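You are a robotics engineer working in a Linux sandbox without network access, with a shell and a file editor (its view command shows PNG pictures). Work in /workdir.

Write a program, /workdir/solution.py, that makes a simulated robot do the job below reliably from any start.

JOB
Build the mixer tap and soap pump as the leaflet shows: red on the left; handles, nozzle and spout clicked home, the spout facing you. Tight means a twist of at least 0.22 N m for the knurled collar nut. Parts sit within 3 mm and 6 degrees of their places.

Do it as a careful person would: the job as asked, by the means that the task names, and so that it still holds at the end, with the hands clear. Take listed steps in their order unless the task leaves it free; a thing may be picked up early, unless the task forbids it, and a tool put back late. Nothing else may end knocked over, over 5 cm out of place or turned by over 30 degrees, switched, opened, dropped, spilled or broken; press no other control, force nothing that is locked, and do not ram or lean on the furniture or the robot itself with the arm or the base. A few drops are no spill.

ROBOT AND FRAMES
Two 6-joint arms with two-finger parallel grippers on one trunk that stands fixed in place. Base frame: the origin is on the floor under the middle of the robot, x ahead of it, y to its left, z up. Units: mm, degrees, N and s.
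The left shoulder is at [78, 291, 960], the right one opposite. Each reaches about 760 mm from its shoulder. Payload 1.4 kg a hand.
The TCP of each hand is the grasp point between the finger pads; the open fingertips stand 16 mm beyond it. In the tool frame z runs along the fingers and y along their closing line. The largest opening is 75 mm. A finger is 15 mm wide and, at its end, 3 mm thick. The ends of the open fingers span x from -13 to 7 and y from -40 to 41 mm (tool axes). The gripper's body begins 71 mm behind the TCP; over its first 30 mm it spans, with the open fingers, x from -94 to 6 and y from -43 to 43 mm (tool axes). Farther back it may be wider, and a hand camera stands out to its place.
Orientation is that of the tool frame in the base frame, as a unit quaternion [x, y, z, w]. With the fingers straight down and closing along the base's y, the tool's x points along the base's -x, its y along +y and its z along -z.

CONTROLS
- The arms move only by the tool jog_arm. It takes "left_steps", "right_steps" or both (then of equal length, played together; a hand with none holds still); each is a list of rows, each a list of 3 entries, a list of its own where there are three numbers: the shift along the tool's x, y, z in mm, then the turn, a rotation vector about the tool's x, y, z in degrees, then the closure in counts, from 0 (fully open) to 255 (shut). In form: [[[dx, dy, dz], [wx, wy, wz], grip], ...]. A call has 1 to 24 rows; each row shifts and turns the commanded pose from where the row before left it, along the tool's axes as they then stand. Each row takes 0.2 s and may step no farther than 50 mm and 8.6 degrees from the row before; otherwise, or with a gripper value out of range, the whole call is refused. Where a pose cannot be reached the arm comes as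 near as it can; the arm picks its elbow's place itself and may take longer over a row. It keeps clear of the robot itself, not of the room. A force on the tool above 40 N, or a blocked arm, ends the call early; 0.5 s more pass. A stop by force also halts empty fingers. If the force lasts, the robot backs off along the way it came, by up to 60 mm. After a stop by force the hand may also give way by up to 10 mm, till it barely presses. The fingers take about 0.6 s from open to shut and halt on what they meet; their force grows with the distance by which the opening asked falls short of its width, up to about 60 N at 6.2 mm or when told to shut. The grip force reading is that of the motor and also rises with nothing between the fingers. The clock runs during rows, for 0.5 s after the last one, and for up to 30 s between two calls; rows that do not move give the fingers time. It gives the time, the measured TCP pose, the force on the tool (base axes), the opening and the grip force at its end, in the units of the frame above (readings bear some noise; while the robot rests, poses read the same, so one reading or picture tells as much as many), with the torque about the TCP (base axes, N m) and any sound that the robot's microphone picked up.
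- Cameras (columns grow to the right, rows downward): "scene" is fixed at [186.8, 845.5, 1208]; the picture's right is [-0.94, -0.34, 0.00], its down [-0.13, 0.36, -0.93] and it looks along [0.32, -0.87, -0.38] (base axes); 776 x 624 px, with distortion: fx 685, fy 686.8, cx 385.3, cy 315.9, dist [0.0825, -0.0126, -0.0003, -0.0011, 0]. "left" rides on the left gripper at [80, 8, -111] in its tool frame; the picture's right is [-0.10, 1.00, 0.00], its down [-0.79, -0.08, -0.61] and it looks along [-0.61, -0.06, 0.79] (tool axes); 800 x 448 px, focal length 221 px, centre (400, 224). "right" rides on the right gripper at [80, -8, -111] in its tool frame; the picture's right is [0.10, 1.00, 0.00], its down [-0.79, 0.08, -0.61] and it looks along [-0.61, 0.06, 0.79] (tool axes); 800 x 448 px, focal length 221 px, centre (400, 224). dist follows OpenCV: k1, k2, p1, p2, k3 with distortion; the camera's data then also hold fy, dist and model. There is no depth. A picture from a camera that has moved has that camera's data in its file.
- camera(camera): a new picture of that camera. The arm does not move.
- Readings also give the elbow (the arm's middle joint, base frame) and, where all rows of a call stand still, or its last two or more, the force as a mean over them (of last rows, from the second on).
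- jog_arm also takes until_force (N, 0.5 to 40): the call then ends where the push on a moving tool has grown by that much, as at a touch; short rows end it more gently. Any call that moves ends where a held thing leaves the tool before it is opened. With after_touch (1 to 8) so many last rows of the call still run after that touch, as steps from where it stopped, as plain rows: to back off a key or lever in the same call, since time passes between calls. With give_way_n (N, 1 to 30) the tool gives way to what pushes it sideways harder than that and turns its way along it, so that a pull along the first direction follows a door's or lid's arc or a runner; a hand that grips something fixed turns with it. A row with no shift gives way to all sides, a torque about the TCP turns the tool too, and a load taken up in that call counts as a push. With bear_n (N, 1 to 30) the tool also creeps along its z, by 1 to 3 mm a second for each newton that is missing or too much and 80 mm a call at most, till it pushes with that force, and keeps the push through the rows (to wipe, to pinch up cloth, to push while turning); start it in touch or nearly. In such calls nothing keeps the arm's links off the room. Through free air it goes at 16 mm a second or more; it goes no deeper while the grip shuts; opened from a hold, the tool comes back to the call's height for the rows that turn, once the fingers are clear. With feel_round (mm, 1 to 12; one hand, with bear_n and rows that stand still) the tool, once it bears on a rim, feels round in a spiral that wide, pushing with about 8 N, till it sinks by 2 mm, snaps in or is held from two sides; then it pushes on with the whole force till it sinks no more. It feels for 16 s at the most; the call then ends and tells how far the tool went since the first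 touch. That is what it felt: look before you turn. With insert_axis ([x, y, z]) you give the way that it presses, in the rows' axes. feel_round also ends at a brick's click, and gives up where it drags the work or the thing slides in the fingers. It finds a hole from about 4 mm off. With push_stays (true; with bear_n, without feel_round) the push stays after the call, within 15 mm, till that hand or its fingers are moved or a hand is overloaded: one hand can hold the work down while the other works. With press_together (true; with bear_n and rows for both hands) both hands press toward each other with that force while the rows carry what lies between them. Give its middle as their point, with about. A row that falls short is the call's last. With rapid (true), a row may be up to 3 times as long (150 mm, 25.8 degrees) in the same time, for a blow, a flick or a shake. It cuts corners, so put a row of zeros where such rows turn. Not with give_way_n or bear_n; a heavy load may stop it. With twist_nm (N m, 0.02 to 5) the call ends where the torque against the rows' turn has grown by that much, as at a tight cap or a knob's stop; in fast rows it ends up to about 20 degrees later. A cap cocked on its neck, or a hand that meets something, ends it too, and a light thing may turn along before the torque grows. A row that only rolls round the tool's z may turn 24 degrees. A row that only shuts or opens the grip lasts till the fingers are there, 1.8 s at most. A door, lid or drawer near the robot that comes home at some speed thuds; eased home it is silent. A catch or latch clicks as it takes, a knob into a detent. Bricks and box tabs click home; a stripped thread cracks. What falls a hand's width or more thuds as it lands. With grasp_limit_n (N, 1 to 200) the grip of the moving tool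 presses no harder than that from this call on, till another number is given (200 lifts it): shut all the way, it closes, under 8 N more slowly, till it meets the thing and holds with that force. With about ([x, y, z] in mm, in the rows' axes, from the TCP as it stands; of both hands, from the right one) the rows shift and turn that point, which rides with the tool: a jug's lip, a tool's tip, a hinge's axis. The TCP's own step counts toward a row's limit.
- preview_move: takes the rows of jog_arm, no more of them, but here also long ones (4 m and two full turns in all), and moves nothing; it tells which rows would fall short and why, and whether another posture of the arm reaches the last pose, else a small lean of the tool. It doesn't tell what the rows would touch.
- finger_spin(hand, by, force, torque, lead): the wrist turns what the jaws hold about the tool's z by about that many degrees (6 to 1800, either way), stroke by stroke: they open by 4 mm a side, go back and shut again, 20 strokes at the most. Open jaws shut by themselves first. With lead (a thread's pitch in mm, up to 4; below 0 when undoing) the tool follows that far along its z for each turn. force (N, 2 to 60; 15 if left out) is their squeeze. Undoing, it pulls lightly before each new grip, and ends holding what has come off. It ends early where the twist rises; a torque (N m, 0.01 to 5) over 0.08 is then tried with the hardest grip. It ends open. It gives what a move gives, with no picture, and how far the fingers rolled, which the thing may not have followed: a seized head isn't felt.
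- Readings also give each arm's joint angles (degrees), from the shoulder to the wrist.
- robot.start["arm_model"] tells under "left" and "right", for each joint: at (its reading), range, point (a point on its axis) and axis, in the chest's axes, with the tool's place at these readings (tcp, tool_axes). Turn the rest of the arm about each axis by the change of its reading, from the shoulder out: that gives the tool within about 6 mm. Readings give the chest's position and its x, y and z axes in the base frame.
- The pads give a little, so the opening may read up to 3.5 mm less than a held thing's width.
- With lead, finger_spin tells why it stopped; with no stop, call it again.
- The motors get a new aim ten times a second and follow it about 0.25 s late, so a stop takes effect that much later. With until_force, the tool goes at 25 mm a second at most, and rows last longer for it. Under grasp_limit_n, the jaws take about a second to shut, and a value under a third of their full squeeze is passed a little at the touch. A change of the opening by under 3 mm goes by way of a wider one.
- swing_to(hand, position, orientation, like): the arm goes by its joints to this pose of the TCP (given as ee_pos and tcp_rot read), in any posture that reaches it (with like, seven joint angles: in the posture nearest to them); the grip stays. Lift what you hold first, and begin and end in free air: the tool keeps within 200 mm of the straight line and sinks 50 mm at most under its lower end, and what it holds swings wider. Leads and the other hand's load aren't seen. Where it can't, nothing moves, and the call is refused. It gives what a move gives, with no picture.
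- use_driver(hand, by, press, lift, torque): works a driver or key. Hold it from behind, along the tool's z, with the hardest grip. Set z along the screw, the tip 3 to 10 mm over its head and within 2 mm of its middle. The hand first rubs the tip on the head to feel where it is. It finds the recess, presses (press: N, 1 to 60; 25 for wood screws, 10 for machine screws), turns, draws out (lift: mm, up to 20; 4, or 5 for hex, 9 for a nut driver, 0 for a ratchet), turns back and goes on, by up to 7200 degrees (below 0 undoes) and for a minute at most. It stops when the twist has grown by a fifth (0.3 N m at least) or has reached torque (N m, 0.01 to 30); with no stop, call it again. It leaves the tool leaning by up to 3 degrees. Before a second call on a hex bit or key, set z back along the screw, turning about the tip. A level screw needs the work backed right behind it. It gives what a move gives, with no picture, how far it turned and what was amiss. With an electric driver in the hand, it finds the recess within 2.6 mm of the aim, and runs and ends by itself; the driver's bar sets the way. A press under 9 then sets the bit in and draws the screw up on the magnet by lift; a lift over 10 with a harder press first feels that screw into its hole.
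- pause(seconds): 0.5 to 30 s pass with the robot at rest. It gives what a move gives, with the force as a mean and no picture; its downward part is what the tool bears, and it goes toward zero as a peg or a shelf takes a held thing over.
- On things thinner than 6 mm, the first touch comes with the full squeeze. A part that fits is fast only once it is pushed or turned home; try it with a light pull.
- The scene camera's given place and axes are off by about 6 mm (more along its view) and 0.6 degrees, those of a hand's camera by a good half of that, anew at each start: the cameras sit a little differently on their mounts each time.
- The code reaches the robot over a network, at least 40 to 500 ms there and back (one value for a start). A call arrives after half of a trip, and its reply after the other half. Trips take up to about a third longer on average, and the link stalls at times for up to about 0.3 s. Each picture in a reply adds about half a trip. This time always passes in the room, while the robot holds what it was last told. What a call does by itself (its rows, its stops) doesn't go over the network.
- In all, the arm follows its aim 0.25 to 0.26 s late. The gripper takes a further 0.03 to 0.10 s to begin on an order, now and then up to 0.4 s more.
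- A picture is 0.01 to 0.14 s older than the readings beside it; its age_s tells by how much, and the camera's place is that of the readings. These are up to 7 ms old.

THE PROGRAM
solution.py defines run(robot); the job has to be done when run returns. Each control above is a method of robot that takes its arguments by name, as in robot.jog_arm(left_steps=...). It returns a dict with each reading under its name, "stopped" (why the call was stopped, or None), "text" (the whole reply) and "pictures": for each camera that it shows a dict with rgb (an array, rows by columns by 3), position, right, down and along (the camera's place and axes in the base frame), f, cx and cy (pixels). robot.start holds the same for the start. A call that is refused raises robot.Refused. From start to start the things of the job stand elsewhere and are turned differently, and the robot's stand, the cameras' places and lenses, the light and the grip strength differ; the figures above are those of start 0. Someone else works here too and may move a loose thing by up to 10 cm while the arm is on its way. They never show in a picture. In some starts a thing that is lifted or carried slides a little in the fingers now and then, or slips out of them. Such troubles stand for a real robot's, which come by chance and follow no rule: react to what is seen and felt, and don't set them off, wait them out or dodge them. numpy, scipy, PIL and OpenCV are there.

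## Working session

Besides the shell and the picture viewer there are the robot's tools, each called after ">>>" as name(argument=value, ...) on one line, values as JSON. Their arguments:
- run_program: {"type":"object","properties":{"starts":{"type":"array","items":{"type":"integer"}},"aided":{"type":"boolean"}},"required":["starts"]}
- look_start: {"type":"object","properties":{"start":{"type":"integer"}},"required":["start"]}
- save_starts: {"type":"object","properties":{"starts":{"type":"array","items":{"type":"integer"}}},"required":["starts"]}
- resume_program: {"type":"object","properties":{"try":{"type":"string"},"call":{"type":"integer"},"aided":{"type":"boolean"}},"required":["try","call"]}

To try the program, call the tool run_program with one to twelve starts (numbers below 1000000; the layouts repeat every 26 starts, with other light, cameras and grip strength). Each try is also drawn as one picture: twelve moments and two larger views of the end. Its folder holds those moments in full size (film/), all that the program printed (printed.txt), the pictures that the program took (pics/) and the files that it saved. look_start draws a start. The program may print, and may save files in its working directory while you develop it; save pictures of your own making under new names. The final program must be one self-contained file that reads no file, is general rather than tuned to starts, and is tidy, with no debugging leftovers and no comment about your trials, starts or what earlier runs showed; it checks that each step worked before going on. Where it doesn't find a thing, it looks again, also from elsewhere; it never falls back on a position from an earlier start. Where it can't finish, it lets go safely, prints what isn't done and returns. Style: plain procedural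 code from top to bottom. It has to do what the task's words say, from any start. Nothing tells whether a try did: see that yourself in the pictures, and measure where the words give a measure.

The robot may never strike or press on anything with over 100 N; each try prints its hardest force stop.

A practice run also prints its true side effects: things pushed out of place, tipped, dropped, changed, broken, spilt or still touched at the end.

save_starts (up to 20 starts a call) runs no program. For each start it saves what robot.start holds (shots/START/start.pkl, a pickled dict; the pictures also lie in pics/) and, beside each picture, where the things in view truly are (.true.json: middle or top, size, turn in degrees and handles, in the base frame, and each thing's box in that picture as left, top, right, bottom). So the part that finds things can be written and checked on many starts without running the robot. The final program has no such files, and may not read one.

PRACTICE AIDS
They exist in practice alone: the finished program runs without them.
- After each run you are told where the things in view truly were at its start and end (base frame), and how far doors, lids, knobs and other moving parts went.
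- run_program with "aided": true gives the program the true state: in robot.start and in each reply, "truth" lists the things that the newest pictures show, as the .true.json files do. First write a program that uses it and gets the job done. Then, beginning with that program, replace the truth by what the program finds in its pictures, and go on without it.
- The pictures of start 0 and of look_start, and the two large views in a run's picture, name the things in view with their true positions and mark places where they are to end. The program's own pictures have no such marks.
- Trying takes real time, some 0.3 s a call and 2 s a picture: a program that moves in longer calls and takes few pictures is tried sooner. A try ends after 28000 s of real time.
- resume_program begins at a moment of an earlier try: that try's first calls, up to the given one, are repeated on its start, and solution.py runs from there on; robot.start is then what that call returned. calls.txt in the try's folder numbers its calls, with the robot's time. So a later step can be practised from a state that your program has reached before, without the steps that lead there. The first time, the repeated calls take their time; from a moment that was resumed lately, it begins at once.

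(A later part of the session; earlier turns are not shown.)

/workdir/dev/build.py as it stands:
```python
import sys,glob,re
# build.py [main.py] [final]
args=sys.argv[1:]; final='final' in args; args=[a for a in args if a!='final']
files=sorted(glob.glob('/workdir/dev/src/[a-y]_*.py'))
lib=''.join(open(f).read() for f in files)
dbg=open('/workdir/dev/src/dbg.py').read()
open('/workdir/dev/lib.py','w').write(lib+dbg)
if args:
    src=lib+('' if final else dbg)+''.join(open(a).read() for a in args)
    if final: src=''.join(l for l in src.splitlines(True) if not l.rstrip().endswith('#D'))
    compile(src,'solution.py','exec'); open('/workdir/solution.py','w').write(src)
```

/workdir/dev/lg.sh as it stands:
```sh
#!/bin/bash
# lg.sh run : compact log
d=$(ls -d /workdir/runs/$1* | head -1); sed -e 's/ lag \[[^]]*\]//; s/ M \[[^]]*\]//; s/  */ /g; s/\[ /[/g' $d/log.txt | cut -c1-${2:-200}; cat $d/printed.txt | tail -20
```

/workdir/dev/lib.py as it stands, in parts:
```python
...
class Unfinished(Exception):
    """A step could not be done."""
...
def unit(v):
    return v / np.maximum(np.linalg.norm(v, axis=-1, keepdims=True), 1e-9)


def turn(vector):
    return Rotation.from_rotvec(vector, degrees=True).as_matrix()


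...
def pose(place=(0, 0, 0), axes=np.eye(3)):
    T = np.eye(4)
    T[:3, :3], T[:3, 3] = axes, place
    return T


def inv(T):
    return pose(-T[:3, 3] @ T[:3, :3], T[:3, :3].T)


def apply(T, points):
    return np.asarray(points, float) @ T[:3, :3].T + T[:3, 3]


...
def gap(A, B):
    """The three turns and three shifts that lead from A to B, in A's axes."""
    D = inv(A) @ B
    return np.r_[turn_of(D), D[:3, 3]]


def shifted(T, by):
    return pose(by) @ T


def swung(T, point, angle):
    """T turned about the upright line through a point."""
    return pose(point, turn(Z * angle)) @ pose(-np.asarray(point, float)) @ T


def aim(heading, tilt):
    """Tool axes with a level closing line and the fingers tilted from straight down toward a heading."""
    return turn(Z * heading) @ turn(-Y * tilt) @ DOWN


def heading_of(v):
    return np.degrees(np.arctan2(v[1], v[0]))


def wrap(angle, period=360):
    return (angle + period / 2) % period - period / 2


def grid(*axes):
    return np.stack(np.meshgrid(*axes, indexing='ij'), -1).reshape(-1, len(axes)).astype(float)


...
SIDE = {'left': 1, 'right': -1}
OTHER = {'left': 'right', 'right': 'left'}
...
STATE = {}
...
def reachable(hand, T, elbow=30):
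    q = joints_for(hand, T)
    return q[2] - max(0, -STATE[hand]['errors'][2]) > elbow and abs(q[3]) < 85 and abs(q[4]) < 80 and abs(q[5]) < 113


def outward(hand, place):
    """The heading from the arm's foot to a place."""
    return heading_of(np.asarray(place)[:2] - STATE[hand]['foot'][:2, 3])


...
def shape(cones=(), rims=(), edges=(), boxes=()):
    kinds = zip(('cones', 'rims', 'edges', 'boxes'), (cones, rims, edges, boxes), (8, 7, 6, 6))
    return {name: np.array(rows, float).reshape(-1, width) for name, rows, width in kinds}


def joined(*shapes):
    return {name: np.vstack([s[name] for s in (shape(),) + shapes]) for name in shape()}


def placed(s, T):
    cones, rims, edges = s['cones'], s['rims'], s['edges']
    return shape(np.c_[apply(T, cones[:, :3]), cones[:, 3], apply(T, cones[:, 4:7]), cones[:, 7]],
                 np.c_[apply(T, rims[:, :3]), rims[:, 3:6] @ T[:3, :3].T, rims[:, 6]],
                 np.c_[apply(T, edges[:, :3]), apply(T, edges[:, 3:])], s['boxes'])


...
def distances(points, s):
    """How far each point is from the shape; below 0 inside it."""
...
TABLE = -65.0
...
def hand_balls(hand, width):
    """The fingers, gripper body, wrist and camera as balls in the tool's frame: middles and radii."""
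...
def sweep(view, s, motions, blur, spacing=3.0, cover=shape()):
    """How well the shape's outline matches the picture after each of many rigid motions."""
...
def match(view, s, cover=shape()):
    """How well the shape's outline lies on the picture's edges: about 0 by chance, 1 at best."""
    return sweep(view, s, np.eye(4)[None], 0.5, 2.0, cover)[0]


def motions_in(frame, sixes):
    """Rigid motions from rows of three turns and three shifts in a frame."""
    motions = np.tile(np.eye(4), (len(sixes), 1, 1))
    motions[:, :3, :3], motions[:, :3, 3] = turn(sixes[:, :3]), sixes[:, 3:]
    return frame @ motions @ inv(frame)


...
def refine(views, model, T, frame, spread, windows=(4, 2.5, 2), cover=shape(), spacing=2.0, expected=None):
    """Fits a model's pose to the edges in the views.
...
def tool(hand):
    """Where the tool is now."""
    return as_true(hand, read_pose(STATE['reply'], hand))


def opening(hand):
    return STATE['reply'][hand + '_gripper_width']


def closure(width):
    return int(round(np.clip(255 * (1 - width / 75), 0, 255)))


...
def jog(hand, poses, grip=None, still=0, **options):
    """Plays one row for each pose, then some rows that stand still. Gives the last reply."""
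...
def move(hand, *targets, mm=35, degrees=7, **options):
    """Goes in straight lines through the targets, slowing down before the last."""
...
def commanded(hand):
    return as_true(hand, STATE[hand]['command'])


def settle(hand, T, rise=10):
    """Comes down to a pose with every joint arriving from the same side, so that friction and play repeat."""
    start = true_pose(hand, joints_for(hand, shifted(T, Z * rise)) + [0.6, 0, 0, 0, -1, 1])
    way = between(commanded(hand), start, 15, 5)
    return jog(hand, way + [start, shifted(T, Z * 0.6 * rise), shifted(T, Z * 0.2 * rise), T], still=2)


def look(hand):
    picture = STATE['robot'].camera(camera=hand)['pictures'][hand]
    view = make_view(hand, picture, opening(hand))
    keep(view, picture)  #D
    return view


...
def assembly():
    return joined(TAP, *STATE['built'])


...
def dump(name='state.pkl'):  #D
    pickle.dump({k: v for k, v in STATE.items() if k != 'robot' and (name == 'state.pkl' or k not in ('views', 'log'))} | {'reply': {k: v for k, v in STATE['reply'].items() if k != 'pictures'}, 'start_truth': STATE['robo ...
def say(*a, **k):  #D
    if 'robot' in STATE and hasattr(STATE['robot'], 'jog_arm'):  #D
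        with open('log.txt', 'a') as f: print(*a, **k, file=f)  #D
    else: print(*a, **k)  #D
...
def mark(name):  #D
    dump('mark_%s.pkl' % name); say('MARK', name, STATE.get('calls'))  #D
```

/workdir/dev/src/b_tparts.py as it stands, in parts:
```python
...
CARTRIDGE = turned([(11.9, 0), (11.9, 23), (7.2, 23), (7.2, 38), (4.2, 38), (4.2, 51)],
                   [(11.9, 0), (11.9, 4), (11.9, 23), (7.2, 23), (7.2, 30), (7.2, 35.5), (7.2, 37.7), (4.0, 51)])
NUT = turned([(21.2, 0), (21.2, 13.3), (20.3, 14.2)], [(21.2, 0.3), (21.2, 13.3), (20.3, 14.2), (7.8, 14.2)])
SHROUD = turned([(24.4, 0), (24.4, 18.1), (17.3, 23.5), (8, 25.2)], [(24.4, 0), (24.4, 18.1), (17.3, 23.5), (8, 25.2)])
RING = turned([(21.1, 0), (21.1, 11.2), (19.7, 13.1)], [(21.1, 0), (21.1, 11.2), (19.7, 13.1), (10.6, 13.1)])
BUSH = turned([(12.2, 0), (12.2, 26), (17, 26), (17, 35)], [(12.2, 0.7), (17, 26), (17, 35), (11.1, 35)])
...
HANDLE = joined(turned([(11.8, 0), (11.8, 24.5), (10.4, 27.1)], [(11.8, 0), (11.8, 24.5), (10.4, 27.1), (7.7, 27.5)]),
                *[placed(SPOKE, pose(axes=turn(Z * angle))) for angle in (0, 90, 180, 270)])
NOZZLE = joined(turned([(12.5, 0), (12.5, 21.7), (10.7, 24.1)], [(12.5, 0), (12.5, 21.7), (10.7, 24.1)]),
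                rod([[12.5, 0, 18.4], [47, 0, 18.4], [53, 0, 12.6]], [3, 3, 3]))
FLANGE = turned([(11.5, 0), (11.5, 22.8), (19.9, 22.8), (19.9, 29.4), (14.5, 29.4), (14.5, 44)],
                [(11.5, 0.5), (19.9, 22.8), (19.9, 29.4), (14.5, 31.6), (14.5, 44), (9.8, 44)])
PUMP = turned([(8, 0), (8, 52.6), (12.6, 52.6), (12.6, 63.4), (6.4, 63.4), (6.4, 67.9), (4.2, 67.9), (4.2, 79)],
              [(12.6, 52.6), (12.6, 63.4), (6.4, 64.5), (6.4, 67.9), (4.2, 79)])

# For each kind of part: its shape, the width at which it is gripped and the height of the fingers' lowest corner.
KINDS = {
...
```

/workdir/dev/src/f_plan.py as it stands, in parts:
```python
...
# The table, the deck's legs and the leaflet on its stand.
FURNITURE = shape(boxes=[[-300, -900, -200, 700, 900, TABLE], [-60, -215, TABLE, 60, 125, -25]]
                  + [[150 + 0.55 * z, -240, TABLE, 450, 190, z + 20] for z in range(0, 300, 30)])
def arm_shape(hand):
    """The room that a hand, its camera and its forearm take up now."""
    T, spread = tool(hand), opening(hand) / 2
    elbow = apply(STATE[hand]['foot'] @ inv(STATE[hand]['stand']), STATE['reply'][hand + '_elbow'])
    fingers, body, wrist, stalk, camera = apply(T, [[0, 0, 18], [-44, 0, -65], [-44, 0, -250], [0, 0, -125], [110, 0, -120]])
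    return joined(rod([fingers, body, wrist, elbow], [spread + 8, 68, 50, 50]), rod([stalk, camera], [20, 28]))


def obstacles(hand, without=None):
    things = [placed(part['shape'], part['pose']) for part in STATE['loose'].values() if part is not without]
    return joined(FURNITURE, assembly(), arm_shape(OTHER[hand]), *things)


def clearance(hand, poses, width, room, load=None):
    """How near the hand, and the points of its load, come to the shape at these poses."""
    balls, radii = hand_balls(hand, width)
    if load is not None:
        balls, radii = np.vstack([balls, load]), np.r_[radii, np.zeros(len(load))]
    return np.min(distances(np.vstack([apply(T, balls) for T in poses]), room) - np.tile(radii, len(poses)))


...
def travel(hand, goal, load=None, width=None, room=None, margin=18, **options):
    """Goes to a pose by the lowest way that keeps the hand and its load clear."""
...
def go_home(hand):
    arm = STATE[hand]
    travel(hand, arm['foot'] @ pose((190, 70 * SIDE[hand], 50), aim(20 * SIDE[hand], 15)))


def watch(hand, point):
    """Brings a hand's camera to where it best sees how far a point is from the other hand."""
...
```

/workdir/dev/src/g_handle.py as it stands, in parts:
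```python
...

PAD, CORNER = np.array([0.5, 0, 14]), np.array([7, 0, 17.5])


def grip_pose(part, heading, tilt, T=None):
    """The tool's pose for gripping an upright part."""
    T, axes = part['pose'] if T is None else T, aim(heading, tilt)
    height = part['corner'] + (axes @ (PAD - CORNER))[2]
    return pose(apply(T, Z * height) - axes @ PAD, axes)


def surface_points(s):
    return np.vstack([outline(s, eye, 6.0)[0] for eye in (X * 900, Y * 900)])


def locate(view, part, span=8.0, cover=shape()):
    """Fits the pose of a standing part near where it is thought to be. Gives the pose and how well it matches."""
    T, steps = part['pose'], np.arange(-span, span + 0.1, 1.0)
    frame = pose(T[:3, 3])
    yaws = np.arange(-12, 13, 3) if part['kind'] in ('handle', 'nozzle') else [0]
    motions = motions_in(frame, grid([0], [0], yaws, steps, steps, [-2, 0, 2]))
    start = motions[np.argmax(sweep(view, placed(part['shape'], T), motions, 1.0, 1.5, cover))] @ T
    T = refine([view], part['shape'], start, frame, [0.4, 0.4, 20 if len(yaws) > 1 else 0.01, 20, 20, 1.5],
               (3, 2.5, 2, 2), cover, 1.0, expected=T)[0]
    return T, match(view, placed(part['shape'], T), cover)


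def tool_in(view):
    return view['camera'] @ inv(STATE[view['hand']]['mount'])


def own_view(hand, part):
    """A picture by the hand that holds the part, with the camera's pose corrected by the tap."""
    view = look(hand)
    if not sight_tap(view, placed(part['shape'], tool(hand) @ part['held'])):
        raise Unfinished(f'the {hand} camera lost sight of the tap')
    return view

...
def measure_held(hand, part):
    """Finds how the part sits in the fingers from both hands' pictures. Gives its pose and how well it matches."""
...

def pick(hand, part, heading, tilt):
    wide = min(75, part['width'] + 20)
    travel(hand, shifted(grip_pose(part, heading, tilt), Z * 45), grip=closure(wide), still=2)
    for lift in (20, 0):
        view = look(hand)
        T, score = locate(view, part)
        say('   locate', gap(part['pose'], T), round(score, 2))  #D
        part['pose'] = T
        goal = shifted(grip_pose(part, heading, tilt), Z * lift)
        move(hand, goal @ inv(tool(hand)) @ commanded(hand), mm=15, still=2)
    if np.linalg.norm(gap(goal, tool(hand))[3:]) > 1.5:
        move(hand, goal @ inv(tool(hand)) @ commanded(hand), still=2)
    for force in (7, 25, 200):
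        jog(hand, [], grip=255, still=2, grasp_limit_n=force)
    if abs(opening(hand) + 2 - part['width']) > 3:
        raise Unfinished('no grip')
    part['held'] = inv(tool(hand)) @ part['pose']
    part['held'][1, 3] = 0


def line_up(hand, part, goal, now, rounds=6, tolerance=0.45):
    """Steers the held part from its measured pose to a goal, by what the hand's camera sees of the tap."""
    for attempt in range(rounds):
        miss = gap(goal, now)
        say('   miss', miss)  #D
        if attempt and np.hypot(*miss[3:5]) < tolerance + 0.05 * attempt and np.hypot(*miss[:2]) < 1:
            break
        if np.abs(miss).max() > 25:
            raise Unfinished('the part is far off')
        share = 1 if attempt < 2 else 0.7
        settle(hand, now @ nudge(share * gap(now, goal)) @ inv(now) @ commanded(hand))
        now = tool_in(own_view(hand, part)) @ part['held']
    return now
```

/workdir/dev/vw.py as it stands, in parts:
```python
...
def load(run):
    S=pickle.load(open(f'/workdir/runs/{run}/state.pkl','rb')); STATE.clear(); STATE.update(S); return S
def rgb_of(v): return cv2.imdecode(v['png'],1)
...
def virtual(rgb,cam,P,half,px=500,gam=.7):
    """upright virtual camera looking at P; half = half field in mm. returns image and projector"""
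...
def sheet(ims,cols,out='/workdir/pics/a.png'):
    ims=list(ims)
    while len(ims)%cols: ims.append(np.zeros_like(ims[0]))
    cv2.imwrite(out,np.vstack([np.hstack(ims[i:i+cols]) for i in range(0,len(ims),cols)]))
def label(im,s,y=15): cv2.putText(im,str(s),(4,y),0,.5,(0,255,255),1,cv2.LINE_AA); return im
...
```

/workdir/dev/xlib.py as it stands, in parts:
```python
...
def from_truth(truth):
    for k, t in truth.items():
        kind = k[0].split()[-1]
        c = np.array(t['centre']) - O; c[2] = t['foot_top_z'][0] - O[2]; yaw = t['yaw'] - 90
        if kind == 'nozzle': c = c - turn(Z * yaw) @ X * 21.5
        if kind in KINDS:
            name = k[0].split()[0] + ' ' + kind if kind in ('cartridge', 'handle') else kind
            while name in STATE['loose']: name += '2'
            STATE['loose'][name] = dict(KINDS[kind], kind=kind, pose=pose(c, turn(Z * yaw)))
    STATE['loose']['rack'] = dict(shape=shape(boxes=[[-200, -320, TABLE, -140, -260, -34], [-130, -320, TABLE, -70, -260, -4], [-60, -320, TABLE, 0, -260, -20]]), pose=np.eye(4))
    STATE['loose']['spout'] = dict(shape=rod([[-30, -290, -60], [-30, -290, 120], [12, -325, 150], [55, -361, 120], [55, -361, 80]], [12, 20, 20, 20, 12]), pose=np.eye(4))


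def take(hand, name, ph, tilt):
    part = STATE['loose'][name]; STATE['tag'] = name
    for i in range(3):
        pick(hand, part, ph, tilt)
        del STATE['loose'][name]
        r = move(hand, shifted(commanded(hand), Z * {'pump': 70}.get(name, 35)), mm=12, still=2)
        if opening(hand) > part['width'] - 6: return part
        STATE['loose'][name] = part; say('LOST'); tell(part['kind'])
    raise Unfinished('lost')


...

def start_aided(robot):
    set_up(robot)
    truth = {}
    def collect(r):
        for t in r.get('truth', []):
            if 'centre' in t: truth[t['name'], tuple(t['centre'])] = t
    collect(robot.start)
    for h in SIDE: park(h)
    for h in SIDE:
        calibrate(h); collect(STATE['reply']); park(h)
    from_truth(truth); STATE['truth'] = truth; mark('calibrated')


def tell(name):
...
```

```bash
cd /workdir/dev; python3 - <<'E'
p='src/f_plan.py'; s=open(p).read()
s=s.replace("""def clearance(hand, poses, width, room, load=None):""","""def clearances(hand, poses, width, room):
    \"\"\"At each pose, how near the fingers come to the shape, and how near the rest of the hand.\"\"\"
    balls, radii = hand_balls(hand, width)
    gaps = distances(np.vstack([apply(T, balls) for T in poses]), room).reshape(len(poses), -1) - radii
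    return gaps[:, radii == 0].min(1), gaps[:, radii > 0].min(1)


def clearance(hand, poses, width, room, load=None):""")
s=s.replace("FURNITURE = shape(boxes=[[-300, -900, -200, 700, 900, TABLE], [-60","TABLE_TOP = shape(boxes=[[-300, -900, -200, 700, 900, TABLE]])\nFURNITURE = shape(boxes=[[-60")
s=s.replace("""def obstacles(hand, without=None):
    things = [placed(part['shape'], part['pose']) for part in STATE['loose'].values() if part is not without]
    return joined(FURNITURE, assembly(), arm_shape(OTHER[hand]), *things)
""","""def things(without=None):
    loose = [placed(part['shape'], part['pose']) for part in STATE['loose'].values() if part is not without]
    return joined(FURNITURE, assembly(), *loose)


def obstacles(hand):
    return joined(TABLE_TOP, things(), arm_shape(OTHER[hand]))
""")
open(p,'w').write(s)

p='src/b_tparts.py'; s=open(p).read()
s=s[:s.index('# For each kind')]+'''ANY = np.arange(0, 360, 10)

# For each kind of part: its shape, the width at which it is gripped, the height of the fingers' lowest corner,
# the headings from which it may be gripped, the turns that leave it looking the same and how far to lift it free.
ROUND = dict(sides=ANY, turns=ANY, lift=35)
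KINDS = {
    'cartridge': dict(ROUND, shape=CARTRIDGE, width=14.4, corner=27),
    'nut': dict(ROUND, shape=NUT, width=42.4, corner=3),
    'shroud': dict(ROUND, shape=SHROUD, width=48.8, corner=5),
    'ring': dict(ROUND, shape=RING, width=42.2, corner=3),
    'bush': dict(ROUND, shape=BUSH, width=34, corner=26.5),
    'flange': dict(ROUND, shape=FLANGE, width=29, corner=33),
    'pump': dict(ROUND, shape=PUMP, width=25.2, corner=54.5, lift=70),
    'handle': dict(shape=HANDLE, width=65.4, corner=10, sides=ANY[::9], turns=ANY[::9], lift=35),
    'nozzle': dict(shape=NOZZLE, width=25, corner=6, sides=ANY[np.abs(wrap(ANY, 180)) <= 40], turns=[0], lift=35),
}
'''
open(p,'w').write(s)

p='src/g_handle.py'; s=open(p).read()
a=s.index('def grip_pose'); b=s.index('def surface_points')
s=s[:a]+'''def grip_on(part, side, tilt):
    """The tool's pose in the part's frame for a grip from a side."""
    axes = aim(side, tilt)
    return pose(Z * (part['corner'] + (axes @ (PAD - CORNER))[2]) - axes @ PAD, axes)


def wide(part):
    return min(75, part['width'] + 18)


def ease(hand, part, poses, lift):
    """How well the hand can work at each tool pose and above it; -inf where it cannot."""
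    values = np.full(len(poses), -np.inf)
    off = np.array([wrap(heading_of(T[:3, 1]) - 90 - outward(hand, T[:3, 3])) for T in poses])
    good = [i for i, T in enumerate(poses) if abs(off[i]) < 110 and reachable(hand, T, 33)
            and reachable(hand, shifted(T, Z * lift), 33)]
    if good:
        poses = [poses[i] for i in good]
        fingers, rest = clearances(hand, poses, wide(part), things(part))
        rest = np.minimum(rest, clearances(hand, poses, wide(part), TABLE_TOP)[1])
        value = np.minimum(fingers, 8) + np.minimum(rest, 20) / 2 - np.abs(off[good]) / 15
        values[good] = np.where((fingers > 0.5) & (rest > 4), value, -np.inf)
    return values


def grip_table(hand, part, T, lift, turns=(0,), tilts=TILTS):
    """For each side and tilt of a grip on the part at pose T: the ease at its best turn, and that turn."""
    headings = sorted({(side + by) % 360 for side in part['sides'] for by in turns})
    poses = [T @ grip_on(part, heading, tilt) for heading in headings for tilt in tilts]
    values = dict(zip(headings, ease(hand, part, poses, lift).reshape(len(headings), -1)))
    table = np.array([[values[(side + by) % 360] for by in turns] for side in part['sides']])
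    return table.max(1), np.array(turns)[table.argmax(1)]


def best_grip(part, start, end, goal, tilts=TILTS):
    """Of the grips in two tables, the best for both: its ease, the grip and the part's pose at the goal."""
    total = start[0] + end[0] - np.abs(np.array(tilts) - 30) / 4
    side, tilt = np.unravel_index(total.argmax(), total.shape)
    return total[side, tilt], grip_on(part, part['sides'][side], tilts[tilt]), goal @ pose(axes=turn(Z * end[1][side, tilt]))


def free_spots(part):
    """Places on the table in front of the deck, those with the most room first."""
    spots = grid(np.arange(-200, -109, 22), np.arange(-200, 201, 25), [TABLE])
    room = np.minimum(distances(spots + Z * 10, things(part)), 90)
    return spots[np.argsort(-room + np.abs(spots[:, 1]) / 10 + np.abs(spots[:, 0] + 160) / 10)]


def plan(hand, part, goal, lift):
    """The next move of a part on its way to a goal: the hand, its grip, where to put the part and if that is the goal."""
    end = grip_table(hand, part, goal, lift, part['turns'], TILTS)
    end[0][:, np.array(TILTS) > 42] = -np.inf
    starts = {h: grip_table(h, part, part['pose'], part['lift'] + 15) for h in SIDE}
    value, grip, place = best_grip(part, starts[hand], end, goal)
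    if value > -np.inf:
        return hand, grip, place, True
    best = (-np.inf,)
    for spot in free_spots(part)[:40:4]:
        for yaw in (0,) if len(part['turns']) > 4 else range(0, 360 // len(part['turns']), 30):
            T = pose(spot, turn(Z * yaw))
            onward = best_grip(part, grip_table(hand, part, T, part['lift'] + 15), end, goal)[0]
            for h in SIDE if onward > -np.inf else ():
                if starts[h][0].max() > -np.inf:
                    value, grip, place = best_grip(part, starts[h], grip_table(h, part, T, 40, part['turns']), T)
                    best = max(best, (value + onward, h, grip, place), key=lambda option: option[0])
        if best[0] > 45:
            break
    if best[0] == -np.inf:
        raise Unfinished(f"no way was found to bring the {part['name']} to its place")
    return *best[1:], False


'''+s[b:]
s=s.replace("np.array([7, 0, 17.5])","np.array([7, 0, 17.5])\nTILTS = (20, 25, 30, 35, 40, 45, 50)")
a=s.index('def pick'); b=s.index('def line_up')
s=s[:a]+'''def holding(hand, part):
    return abs(opening(hand) + 2 - part['width']) < 3.5


def shut(hand):
    for force in (7, 25, 200):
        jog(hand, [], grip=255, still=2, grasp_limit_n=force)


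def pick(hand, part, grip):
    travel(hand, shifted(part['pose'] @ grip, Z * 45), grip=closure(wide(part)), still=2)
    for lift in (20, 0):
        view = look(hand)
        T, score = locate(view, part)
        say('   locate', gap(part['pose'], T), round(score, 2))  #D
        part['pose'] = pose(T[:3, 3], turn(Z * heading_of(T[:3, 0])))
        goal = shifted(part['pose'] @ grip, Z * lift)
        move(hand, goal @ inv(tool(hand)) @ commanded(hand), mm=15, still=2)
    if np.linalg.norm(gap(goal, tool(hand))[3:]) > 1.5:
        move(hand, goal @ inv(tool(hand)) @ commanded(hand), still=2)
    shut(hand)
    if not holding(hand, part):
        raise Unfinished('no grip')
    part['held'] = inv(tool(hand)) @ part['pose']
    part['held'][1, 3] = 0
    del STATE['loose'][part['name']]
    move(hand, shifted(commanded(hand), Z * part['lift']), mm=12)
    check_held(hand, part)


def check_held(hand, part):
    if not holding(hand, part):
        raise Unfinished(f"the {part['name']} was dropped")


def carry(hand, part, T):
    travel(hand, T @ inv(part['held']), load=apply(part['held'], surface_points(part['shape'])))
    check_held(hand, part)


def push_of(hand):
    return np.array(STATE['reply'].get(hand + '_mean force', STATE['reply'][hand + '_force']))


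def lower(hand, depth, limit=5, step=4):
    """Lowers the tool step by step until something bears it, then eases off. Gives how far it sank."""
    start = tool(hand)[2, 3]
    for _ in range(int(np.ceil(depth / step))):
        move(hand, shifted(commanded(hand), -Z * step), mm=2, still=3)
        if push_of(hand)[2] > limit:
            break
    sunk = start - tool(hand)[2, 3]
    if push_of(hand)[2] > 3:
        move(hand, shifted(commanded(hand), Z * push_of(hand)[2] / 3.5), still=1)
    return sunk


def release(hand, part, rise=30):
    jog(hand, [], grip=closure(min(75, part['width'] + 12)), still=3)
    move(hand, shifted(commanded(hand), Z * rise), mm=12, still=2)


def set_down(hand, part, place):
    carry(hand, part, shifted(place, Z * 25))
    move(hand, shifted(place, Z * 5) @ inv(part['held']), mm=10, still=2)
    check_held(hand, part)
    lower(hand, 14, 3, 2.5)
    T = tool(hand) @ part['held']
    part['pose'] = pose(np.r_[T[:2, 3], TABLE], turn(Z * heading_of(T[:3, 0])))
    release(hand, part)
    STATE['loose'][part['name']] = part


def fetch(hand, part, goal, lift):
    """Gets the part into the hand with a grip that suits its goal, if need be by way of the table."""
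    for _ in range(4):
        mover, grip, place, direct = plan(hand, part, goal, lift)
        say('PLAN', part['name'], mover, direct, place[:3, 3], heading_of((part['pose'] @ grip)[:3, 1]) - 90, heading_of((place @ grip)[:3, 1]) - 90, np.degrees(np.arccos(-grip[2, 2])))  #D
        go_home(OTHER[mover])
        pick(mover, part, grip)
        if direct:
            return place
        set_down(mover, part, place)
    raise Unfinished(f"the {part['name']} could not be gripped for its place")


def bring(hand, part, seat, mouth):
    """Holds the part in line with its seat, just over the height at which it meets it. Gives its pose."""
    goal = pose(np.r_[seat[:2, 3], mouth + 4], seat[:3, :3])
    carry(hand, part, shifted(goal, Z * 17))
    watch(OTHER[hand], goal[:3, 3] + Z * 10)
    settle(hand, shifted(goal, Z * 7) @ inv(part['held']))
    check_held(hand, part)
    return line_up(hand, part, goal, measure_held(hand, part)[0])


'''+s[b:]
open(p,'w').write(s)
s=open('xlib.py').read()
a=s.index('def take'); b=s.index('def start_aided')
s=s[:a]+'''def step(hand, name, xy, seat, mouth, yaw=0, let=True):
    part = STATE['loose'][name]; STATE['tag'] = name; say('STEP', name)
    goal = pose((*xy, seat), turn(Z * yaw))
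    place = fetch(hand, part, shifted(goal, Z * 3), mouth - seat + 25)
    now = bring(hand, part, place, mouth); tell(part['kind']); STATE['part'] = part; STATE['now'] = now; mark(name.replace(' ', '_'))
    sunk = lower(hand, now[2, 3] - seat + 8); say('   BASE', round(now[2, 3] - sunk, 1)); tell(part['kind'])
    if let:
        release(hand, part); look(hand); look(OTHER[hand]); tell(part['kind'])
        STATE['built'].append(placed(part['shape'], goal)); mark(name.replace(' ', '_') + '_done')
    return part


'''+s[b:]
s=s.replace("dict(KINDS[kind], kind=kind,","dict(KINDS[kind], kind=kind, name=name,")
open('xlib.py','w').write(s)
E
cat > x5.py <<'E'


def twist(hand, axis):
    r = STATE['reply']; F = np.array(r.get(hand + '_mean force', r[hand + '_force']))
    return r[hand + '_moment'][2] + np.cross(tool(hand)[:3, 3] - axis, F)[2] / 1000


def run(robot):
    try:
        start_aided(robot)
        step('right', 'flange', (0, -170), -22.6, 0)
        step('right', 'bush', (0, 0), 36.2, 62.2)
        step('left', 'red cartridge', (0, 75), 36, 61.4)
        step('right', 'blue cartridge', (0, -75), 36, 61.4)
        h = 'left'
        name = max([k for k in STATE['loose'] if k.startswith('nut')], key=lambda k: STATE['loose'][k]['pose'][1, 3])
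        step(h, name, (0, 75), 52, 87, let=False); look(h); look('right'); mark('nut_on')
        A = np.array([0, 75, 60.])
        for i in range(5):
            jog(h, [swung(commanded(h), A, -a) for a in (3.3, 6.6, 10)], still=3); say('   twist', round(twist(h, A), 2)); tell('nut')
        look(h); look('right')
    except Unfinished as e: print(e)
    finally:
        dump()
E
python3 build.py xlib.py x5.py
```

```text
(no output)
```

>>> run_program(starts=[1,3,9], aided=true)

```text
start 1: the program ran to its end; ended at 98 s after 45 calls; force stops 0; side effects: tap flange is still touched; picture: runs/017_start1/film.png
truly, at the start (base frame, mm): red tap cartridge middle [349.0, 291.0, 755.0], turned -107.0 degrees; valve shroud middle [487.0, 321.0, 742.0], turned -93.0 degrees; blue tap cartridge middle [366.0, 188.0, 755.0], turned -111.0 degrees; valve shroud middle [467.0, 206.0, 742.0], turned -58.0 degrees; spout bush middle [342.0, -366.0, 747.0], turned -103.0 degrees; spout trim ring middle [429.0, -385.0, 736.0], turned -67.0 degrees; soap pump flange middle [370.0, -275.0, 760.0], turned -90.0 degrees; soap pump middle [440.0, -275.0, 778.0], turned -90.0 degrees; knurled collar nut middle [417.0, 296.0, 737.0], turned -95.0 degrees; red cross handle middle [683.0, 277.0, 744.0], turned -77.0 degrees; knurled collar nut middle [412.0, 107.0, 737.0], turned -69.0 degrees; blue cross handle middle [624.0, 174.0, 744.0], turned -36.0 degrees; swivel spout middle [559.0, -313.0, 842.0], turned 50.0 degrees; soap nozzle middle [568.0, -437.0, 742.0], turned 107.0 degrees
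truly, at the end (base frame, mm): red tap cartridge middle [349.0, 291.0, 755.0], turned -107.0 degrees; valve shroud middle [487.0, 321.0, 742.0], turned -93.0 degrees; blue tap cartridge middle [366.0, 188.0, 755.0], turned -111.0 degrees; valve shroud middle [467.0, 206.0, 742.0], turned -58.0 degrees; spout bush middle [342.0, -366.0, 747.0], turned -103.0 degrees; spout trim ring middle [429.0, -385.0, 736.0], turned -67.0 degrees; soap pump flange middle [369.0, -275.0, 760.0], turned -85.0 degrees; soap pump middle [440.0, -275.0, 778.0], turned -90.0 degrees; knurled collar nut middle [417.0, 296.0, 737.0], turned -95.0 degrees; red cross handle middle [683.0, 277.0, 744.0], turned -77.0 degrees; knurled collar nut middle [412.0, 107.0, 737.0], turned -69.0 degrees; blue cross handle middle [624.0, 174.0, 744.0], turned -36.0 degrees; swivel spout middle [559.0, -313.0, 842.0], turned 50.0 degrees; soap nozzle middle [568.0, -437.0, 742.0], turned 107.0 degrees; concrete sample middle [380.0, -575.0, 738.0], turned -87.0 degrees; oak sample middle [490.0, -575.0, 738.0], turned -94.0 degrees
no grip

start 3: the program ran to its end; ended at 99 s after 45 calls; force stops 0; side effects: tap flange is still touched; picture: runs/017_start3/film.png
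truly, at the start (base frame, mm): red tap cartridge middle [344.0, 313.0, 755.0], turned -74.0 degrees; valve shroud middle [523.0, 310.0, 742.0], turned -95.0 degrees; blue tap cartridge middle [386.0, 145.0, 755.0], turned -93.0 degrees; valve shroud middle [489.0, 192.0, 742.0], turned -83.0 degrees; spout bush middle [367.0, -376.0, 747.0], turned -72.0 degrees; spout trim ring middle [438.0, -380.0, 736.0], turned -95.0 degrees; soap pump flange middle [370.0, -275.0, 760.0], turned -90.0 degrees; soap pump middle [440.0, -275.0, 778.0], turned -90.0 degrees; knurled collar nut middle [411.0, 340.0, 737.0], turned -77.0 degrees; red cross handle middle [633.0, 315.0, 744.0], turned -63.0 degrees; knurled collar nut middle [416.0, 211.0, 737.0], turned -106.0 degrees; swivel spout middle [559.0, -313.0, 842.0], turned 50.0 degrees; soap nozzle middle [585.0, -425.0, 742.0], turned 67.0 degrees
truly, at the end (base frame, mm): valve shroud middle [523.0, 310.0, 742.0], turned -95.0 degrees; blue tap cartridge middle [386.0, 145.0, 755.0], turned -93.0 degrees; valve shroud middle [489.0, 192.0, 742.0], turned -83.0 degrees; spout bush middle [367.0, -376.0, 747.0], turned -72.0 degrees; spout trim ring middle [438.0, -380.0, 736.0], turned -95.0 degrees; soap pump flange middle [369.0, -276.0, 760.0], turned -82.0 degrees; soap pump middle [440.0, -275.0, 778.0], turned -90.0 degrees; knurled collar nut middle [411.0, 340.0, 737.0], turned -77.0 degrees; red cross handle middle [633.0, 315.0, 744.0], turned -63.0 degrees; knurled collar nut middle [416.0, 211.0, 737.0], turned -106.0 degrees; blue cross handle middle [581.0, 199.0, 744.0], turned -49.0 degrees; swivel spout middle [559.0, -313.0, 842.0], turned 50.0 degrees; soap nozzle middle [585.0, -425.0, 742.0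], turned 67.0 degrees; concrete sample middle [380.0, -575.0, 738.0], turned -87.0 degrees; oak sample middle [490.0, -575.0, 738.0], turned -94.0 degrees; blue door sample middle [600.0, -575.0, 738.0], turned -88.0 degrees
no grip

start 9: the program ran to its end; ended at 83 s after 45 calls; force stops 0; side effects: tap flange is still touched; picture: runs/017_start9/film.png
truly, at the start (base frame, mm): red tap cartridge middle [369.0, 316.0, 755.0], turned -70.0 degrees; valve shroud middle [480.0, 281.0, 742.0], turned -84.0 degrees; blue tap cartridge middle [376.0, 142.0, 755.0], turned -121.0 degrees; valve shroud middle [543.0, 191.0, 742.0], turned -114.0 degrees; spout bush middle [339.0, -330.0, 747.0], turned -102.0 degrees; spout trim ring middle [411.0, -402.0, 736.0], turned -75.0 degrees; soap pump flange middle [370.0, -275.0, 760.0], turned -90.0 degrees; soap pump middle [440.0, -275.0, 778.0], turned -90.0 degrees; knurled collar nut middle [424.0, 354.0, 737.0], turned -84.0 degrees; red cross handle middle [572.0, 305.0, 744.0], turned -80.0 degrees; knurled collar nut middle [410.0, 212.0, 737.0], turned -91.0 degrees; blue cross handle middle [644.0, 205.0, 744.0], turned -41.0 degrees; swivel spout middle [559.0, -313.0, 842.0], turned 50.0 degrees; soap nozzle middle [516.0, -413.0, 742.0], turned 72.0 degrees
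truly, at the end (base frame, mm): valve shroud middle [480.0, 281.0, 742.0], turned -84.0 degrees; blue tap cartridge middle [376.0, 142.0, 755.0], turned -121.0 degrees; valve shroud middle [543.0, 191.0, 742.0], turned -114.0 degrees; spout bush middle [339.0, -330.0, 747.0], turned -102.0 degrees; spout trim ring middle [411.0, -402.0, 736.0], turned -75.0 degrees; soap pump flange middle [369.0, -274.0, 760.0], turned -88.0 degrees; soap pump middle [440.0, -275.0, 778.0], turned -90.0 degrees; red cross handle middle [572.0, 305.0, 744.0], turned -80.0 degrees; blue cross handle middle [644.0, 205.0, 744.0], turned -41.0 degrees; swivel spout middle [559.0, -313.0, 842.0], turned 50.0 degrees; soap nozzle middle [516.0, -413.0, 742.0], turned 72.0 degrees; concrete sample middle [380.0, -575.0, 738.0], turned -87.0 degrees; oak sample middle [490.0, -575.0, 738.0], turned -94.0 degrees; blue door sample middle [600.0, -575.0, 738.0], turned -88.0 degrees; brown mailer left inner wall middle [465.0, -701.0, 731.0], turned to 0.0 degrees (shut 90.0, open 0.0)
truly, parts that move: brown mailer left inner wall turns from 90 (shut) to 0 (open) degrees: 0 at the start, 0 to 0 on the way, 0 at the end
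no grip
```

```bash
cd /workdir; for s in 1 3 9; do echo == $s; dev/lg.sh 017_start$s 250 | grep -E "STEP|PLAN|BASE|TRUTH|held|stopped|twist|watch|Error|error" | cut -c1-150; cat runs/017_start$s/printed.txt; done
```

```text
== 1
errors left [0.04 -0.02 0.58 -0.48 -0.04 -1.98 0.58 -0.27 1.29 -4.15 -17.15 4.75 0.05 -0.11 0. 0.18 0.26 -0.78]
errors right [-0.05 0.56 0.58 4.68 0.22 1.77 -0.18 -0.52 -1.77 31.68 33.46 20.11 -0.09 -0.22 -0.02 -0.43 -0.11 -0.82]
STEP flange
PLAN flange right True [0. -170. -19.6] 10.000000000000014 20.000000000000014 29.999999999999993
no grip
== 3
errors left [-0.02 -0.1 0.34 0.84 0.43 0.84 0.51 -0.13 -0.78 13.22 -5.28 12.62 0.05 -0. -0.02 0.26 0.06 -0.88]
errors right [-0.02 0.03 0.75 -1.13 -1.8 1.64 -0.19 -0.26 -0.78 -9.82 19.17 5.02 -0.08 0.06 0.01 0.83 -0.29 -0.67]
STEP flange
PLAN flange right True [0. -170. -19.6] 10.000000000000014 20.000000000000014 29.999999999999993
 43 r 96.1 [-163.8 -290.2 -7.1] h10 t31.4 F [0.17, -0.09, 0.57] w 24.4 7.7 {'grasp_limit_n': 7} stopped in row 2 (right hand): the held thing left the
no grip
== 9
errors left [0.03 0.72 0.47 4.28 -0.34 -1.07 0.08 -0.56 1.18 29.99 -27.66 23.99 0.12 -0.1 -0.01 0.08 0.21 -0.7 ]
errors right [0.02 0.77 0.31 -5.56 0.74 -1.58 -0.63 -0.89 0.81 -28.16 -35.88 -21.89 0.02 -0.02 0.1 -0.64 -0.6 -0.6 ]
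STEP flange
PLAN flange right True [0. -170. -19.6] 0.0 10.0 29.999999999999993
no grip
```

```bash
cd /workdir; for s in 1 3 9; do echo == $s; dev/lg.sh 017_start$s 200 | tail -17 | cut -c1-170; done; cd dev; cat > v4.py <<'E'
from vw import *
import sys
# v4.py half run:call ...   zoom near the fingertips
half=float(sys.argv[1]); ims=[]
for a in sys.argv[2:]:
    run,cs=a.split(':'); S=load(run)
    for v in S['views']:
        if str(v['call']) in cs.split(','):
            T=v['camera']@inv(S[v['hand']]['mount'])
            im,pr=virtual(rgb_of(v),v['camera'],apply(T,[0,0,14])-Z*25,half,400)
            ims.append(label(im,f"{run} {v['call']}"))
sheet(ims,min(4,len(ims)))
E
python3 v4.py 45 017_start1:39,41 017_start3:38,39,40,41 017_start9:38,39,40,41
```

```text
== 1
errors right [-0.05 0.56 0.58 4.68 0.22 1.77 -0.18 -0.52 -1.77 31.68 33.46 20.11 -0.09 -0.22 -0.02 -0.43 -0.11 -0.82]
 36 r 80.7 [-299.1 -414. 194.5] h-18 t15.1 F [0.4, -0.6, 0.5] w 75.2 0.0 
MARK calibrated 36
STEP flange
PLAN flange right True [0. -170. -19.6] 10.000000000000014 20.000000000000014 29.999999999999993
 travel [-285.42 367.4 214.01] height -100 212.6 [229.1 229.6]
 37 l 82.2 [-285.9 366.9 213.5] h19 t15.0 F [0.09, 0.23, 0.04] w 75.2 0.1 
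 travel [-176.47 -291.14 39.66] height -100 24.3 [218. 40.8]
 38 r 85.2 [-175.9 -291.4 40.8] h10 t30.1 F [-0.4, -0.14, 0.55] w 47.1 0.0 
 locate [0.96 -0.42 0. -3.78 1.14 -4.08] 0.56
 40 r 88.2 [-172.1 -291.9 10.1] h10 t30.0 F [-0.25, 0.16, 0.39] w 47.1 0.1 
 locate [-0.38 1.06 -0. -11.51 -2.66 -4.55] 0.55
 42 r 90.8 [-161.6 -290.1 -14.5] h10 t30.0 F [-0.53, -0.2, 0.56] w 47.1 0.0 
 43 r 94.7 [-153.2 -289.4 -11.4] h10 t31.9 F [0.75, 0.0, 0.53] w 0.2 0.0 {'grasp_limit_n': 7} 
 44 r 96.1 [-153.2 -289.4 -11.4] h10 t31.9 F [1.2, 0.38, 0.85] w 0.2 0.1 {'grasp_limit_n': 25} 
 45 r 97.4 [-153.2 -289.4 -11.4] h10 t31.9 F [1.49, 0.41, 0.73] w 0.2 0.1 {'grasp_limit_n': 200} 
no grip
== 3
errors right [-0.02 0.03 0.75 -1.13 -1.8 1.64 -0.19 -0.26 -0.78 -9.82 19.17 5.02 -0.08 0.06 0.01 0.83 -0.29 -0.67]
 36 r 83.5 [-279.6 -395.2 212.5] h-19 t15.0 F [0.9, 0.7, 1.6] w 75.2 0.2 
MARK calibrated 36
STEP flange
PLAN flange right True [0. -170. -19.6] 10.000000000000014 20.000000000000014 29.999999999999993
 travel [-300.9 363.03 204.23] height -100 201.7 [218.2 219. ]
 37 l 85.1 [-301.3 363. 203.3] h21 t15.2 F [0.03, 0.2, 0.28] w 75.3 0.0 
 travel [-176.47 -291.14 39.66] height -100 24.3 [224.4 40.8]
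 38 r 88.1 [-178.3 -291. 40.8] h10 t29.9 F [-0.49, -0.33, 0.39] w 47.0 0.0 
 locate [0.57 -0.76 0. -1.03 -0.1 -2.74] 0.6
 40 r 90.9 [-173.8 -291.8 10.9] h10 t30.0 F [-0.33, 0.29, 0.43] w 47.0 0.1 
 locate [0.04 0.07 -0. -4.12 0.4 -1.17] 0.58
 42 r 93.7 [-170.6 -290.4 -9.1] h10 t30.3 F [-0.19, -0.29, 0.54] w 47.0 0.1 
 43 r 96.1 [-163.8 -290.2 -7.1] h10 t31.4 F [0.17, -0.09, 0.57] w 24.4 7.7 {'grasp_limit_n': 7} stopped in row 2 (right hand): the held thing left the tool; the commanded
 44 r 97.5 [-163.9 -289.7 -7.1] h10 t31.4 F [-0.14, -0.29, 0.35] w 23.6 25.8 {'grasp_limit_n': 25} 
 45 r 98.9 [-163.9 -290. -7.1] h10 t31.4 F [-0.48, -0.09, 0.49] w 23.4 53.8 {'grasp_limit_n': 200} 
no grip
== 9
errors right [0.02 0.77 0.31 -5.56 0.74 -1.58 -0.63 -0.89 0.81 -28.16 -35.88 -21.89 0.02 -0.02 0.1 -0.64 -0.6 -0.6 ]
 36 r 68.2 [-288.1 -355. 240.6] h-21 t15.3 F [0.6, 0.4, -0.1] w 74.9 0.0 
MARK calibrated 36
STEP flange
PLAN flange right True [0. -170. -19.6] 0.0 10.0 29.999999999999993
 travel [-301.05 380.06 192.9 ] height -100 205.0 [221.5 221.6]
 travel [-176.57 -290. 39.66] height -100 24.3 [237.9 40.8]
 37 r 71.4 [-177.3 -290. 40.4] h-0 t30.0 F [0.14, -0.29, 0.22] w 47.0 0.1 
 locate [0.21 0.19 0. -2.26 1.27 -3.47] 0.56
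 39 r 73.4 [-173.3 -290.5 12.6] h0 t29.9 F [0.59, 0.08, 0.57] w 47.0 0.1 
 locate [0.39 0.02 -0. -12.33 -0.55 -6.79] 0.57
 41 r 75.7 [-163. -290.9 -17.2] h0 t29.8 F [-0.81, 0.68, 0.06] w 47.0 0.0 
 42 r 76.9 [-161.3 -291.2 -15.6] h0 t30.4 F [0.6, 0.2, -0.92] w 47.0 0.0 
 43 r 80.8 [-152.9 -291. -11.9] h0 t32.1 F [0.65, -0.17, 0.48] w 0.0 7.9 {'grasp_limit_n': 7} 
 44 r 81.8 [-152.9 -291. -11.9] h0 t32.1 F [1.38, 0.46, 1.08] w 0.0 7.7 {'grasp_limit_n': 25} 
 45 r 82.8 [-152.9 -291. -11.9] h0 t32.1 F [1.54, 0.12, 0.84] w 0.0 8.0 {'grasp_limit_n': 200} 
no grip
```

View /workdir/pics/a.png

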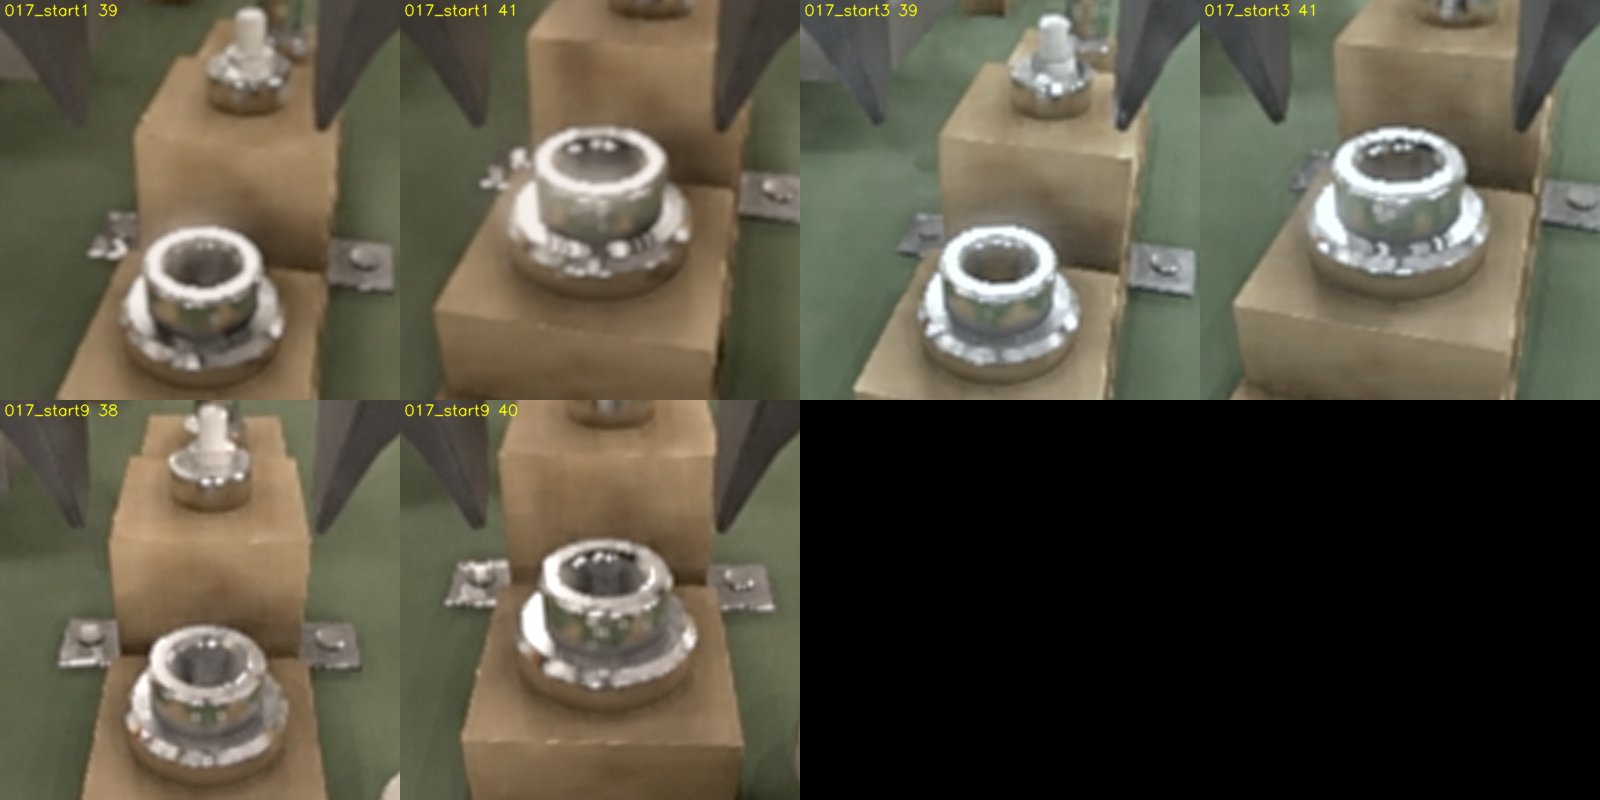

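```bash
cd /workdir/dev; python3 - <<'E'
p='src/g_handle.py'; s=open(p).read()
a=s.index('def locate'); b=s.index('def tool_in')
s=s[:a]+'''def locate(view, part, span=8.0, cover=shape()):
    """Fits the pose of a standing part near where it is thought to be. Gives the pose and how well it matches."""
    T, steps = part['pose'], np.arange(-span, span + 0.1, 1.0)
    frame, cover = pose(T[:3, 3]), joined(cover, shape(boxes=[[-900, -900, -300, 900, 900, part['floor'] - 0.5]]))
    yaws = np.arange(-12, 13, 3) if len(part['turns']) <= 4 else [0]
    motions = motions_in(frame, grid([0], [0], yaws, steps, steps, [0]))
    start = motions[np.argmax(sweep(view, placed(part['shape'], T), motions, 1.0, 1.5, cover))] @ T
    T = refine([view], part['shape'], start, frame, [0.1, 0.1, 20 if len(yaws) > 1 else 0.01, 20, 20, 0.1],
               (3, 2.5, 2, 2), cover, 1.0, expected=T)[0]
    return pose(T[:3, 3], turn(Z * heading_of(T[:3, 0]))), match(view, placed(part['shape'], T), cover)


def crossing(sights, height):
    """The point nearest to some lines of sight, each given by two points, and to a height."""
    normal, right = np.outer(Z, Z) / 6, Z * height / 6
    for weight, (eye, point) in zip(range(1, 9), sights):
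        across = weight * (np.eye(3) - np.outer(unit(point - eye), unit(point - eye)))
        normal, right = normal + across, right + across @ point
    return np.linalg.solve(normal, right)


'''+s[b:]
a=s.index('def pick'); b=s.index("    shut(hand)\n    if not holding")
s=s[:a]+'''def overlook(hand, part, grip):
    """A pose over a grip from which the hand's camera looks steeply down on the part."""
    T, room = part['pose'] @ grip, obstacles(hand)
    ahead = np.cross(T[:3, 1], Z)
    options = [shifted(T, Z * up + ahead * by) for up, by in ((75, 45), (75, 25), (75, 0), (100, 0), (75, -25), (50, -25))]
    return next((T for T in options if reachable(hand, T) and clearance(hand, [T], wide(part), room) > 12), options[-1])


def pick(hand, part, grip):
    travel(hand, overlook(hand, part, grip), grip=closure(wide(part)), still=2)
    sights, middle = [], Z * (part['corner'] + 4)
    height = part['pose'][2, 3] + middle[2]
    for lift in (28, 0):
        view = look(hand)
        T, score = locate(view, part, 8 if lift else 4)
        sights.append((view['camera'][:3, 3], T[:3, 3] + middle))
        T[:3, 3] = crossing(sights, height) - middle
        say('   locate', T[:3, 3] - part['pose'][:3, 3], round(heading_of(T[:3, 0]) - heading_of(part['pose'][:3, 0]), 1), round(score, 2))  #D
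        part['pose'] = T
        goal = shifted(T @ grip, Z * lift)
        if lift:
            move(hand, shifted(goal, Z * 25))
            settle(hand, goal)
        else:
            move(hand, goal @ inv(tool(hand)) @ commanded(hand), mm=12, still=2)
    if np.linalg.norm(gap(goal, tool(hand))[3:]) > 2:
        move(hand, goal @ inv(tool(hand)) @ commanded(hand), still=2)
'''+s[b:]
s=s.replace("""    part['pose'] = pose(np.r_[T[:2, 3], TABLE], turn(Z * heading_of(T[:3, 0])))
""","""    part.update(pose=pose(np.r_[T[:2, 3], TABLE], turn(Z * heading_of(T[:3, 0]))), floor=TABLE)
""")
open(p,'w').write(s)
s=open('xlib.py').read()
s=s.replace("kind=kind, name=name,","kind=kind, name=name, floor=c[2] + {'flange': 22.8, 'pump': 52.6}.get(kind, 0),")
open('xlib.py','w').write(s)
E
cat > rep.sh <<'E'
#!/bin/bash
for d in /workdir/runs/$1*; do echo == $(basename $d); /workdir/dev/lg.sh $(basename $d) 260 | grep -E "${2:-STEP|PLAN|BASE|TRUTH|held|stopped|twist|locate|Error|reach}" | cut -c1-${3:-130}; tail -3 $d/printed.txt; done
E
chmod +x rep.sh; python3 build.py xlib.py x5.py
```

```text
(no output)
```

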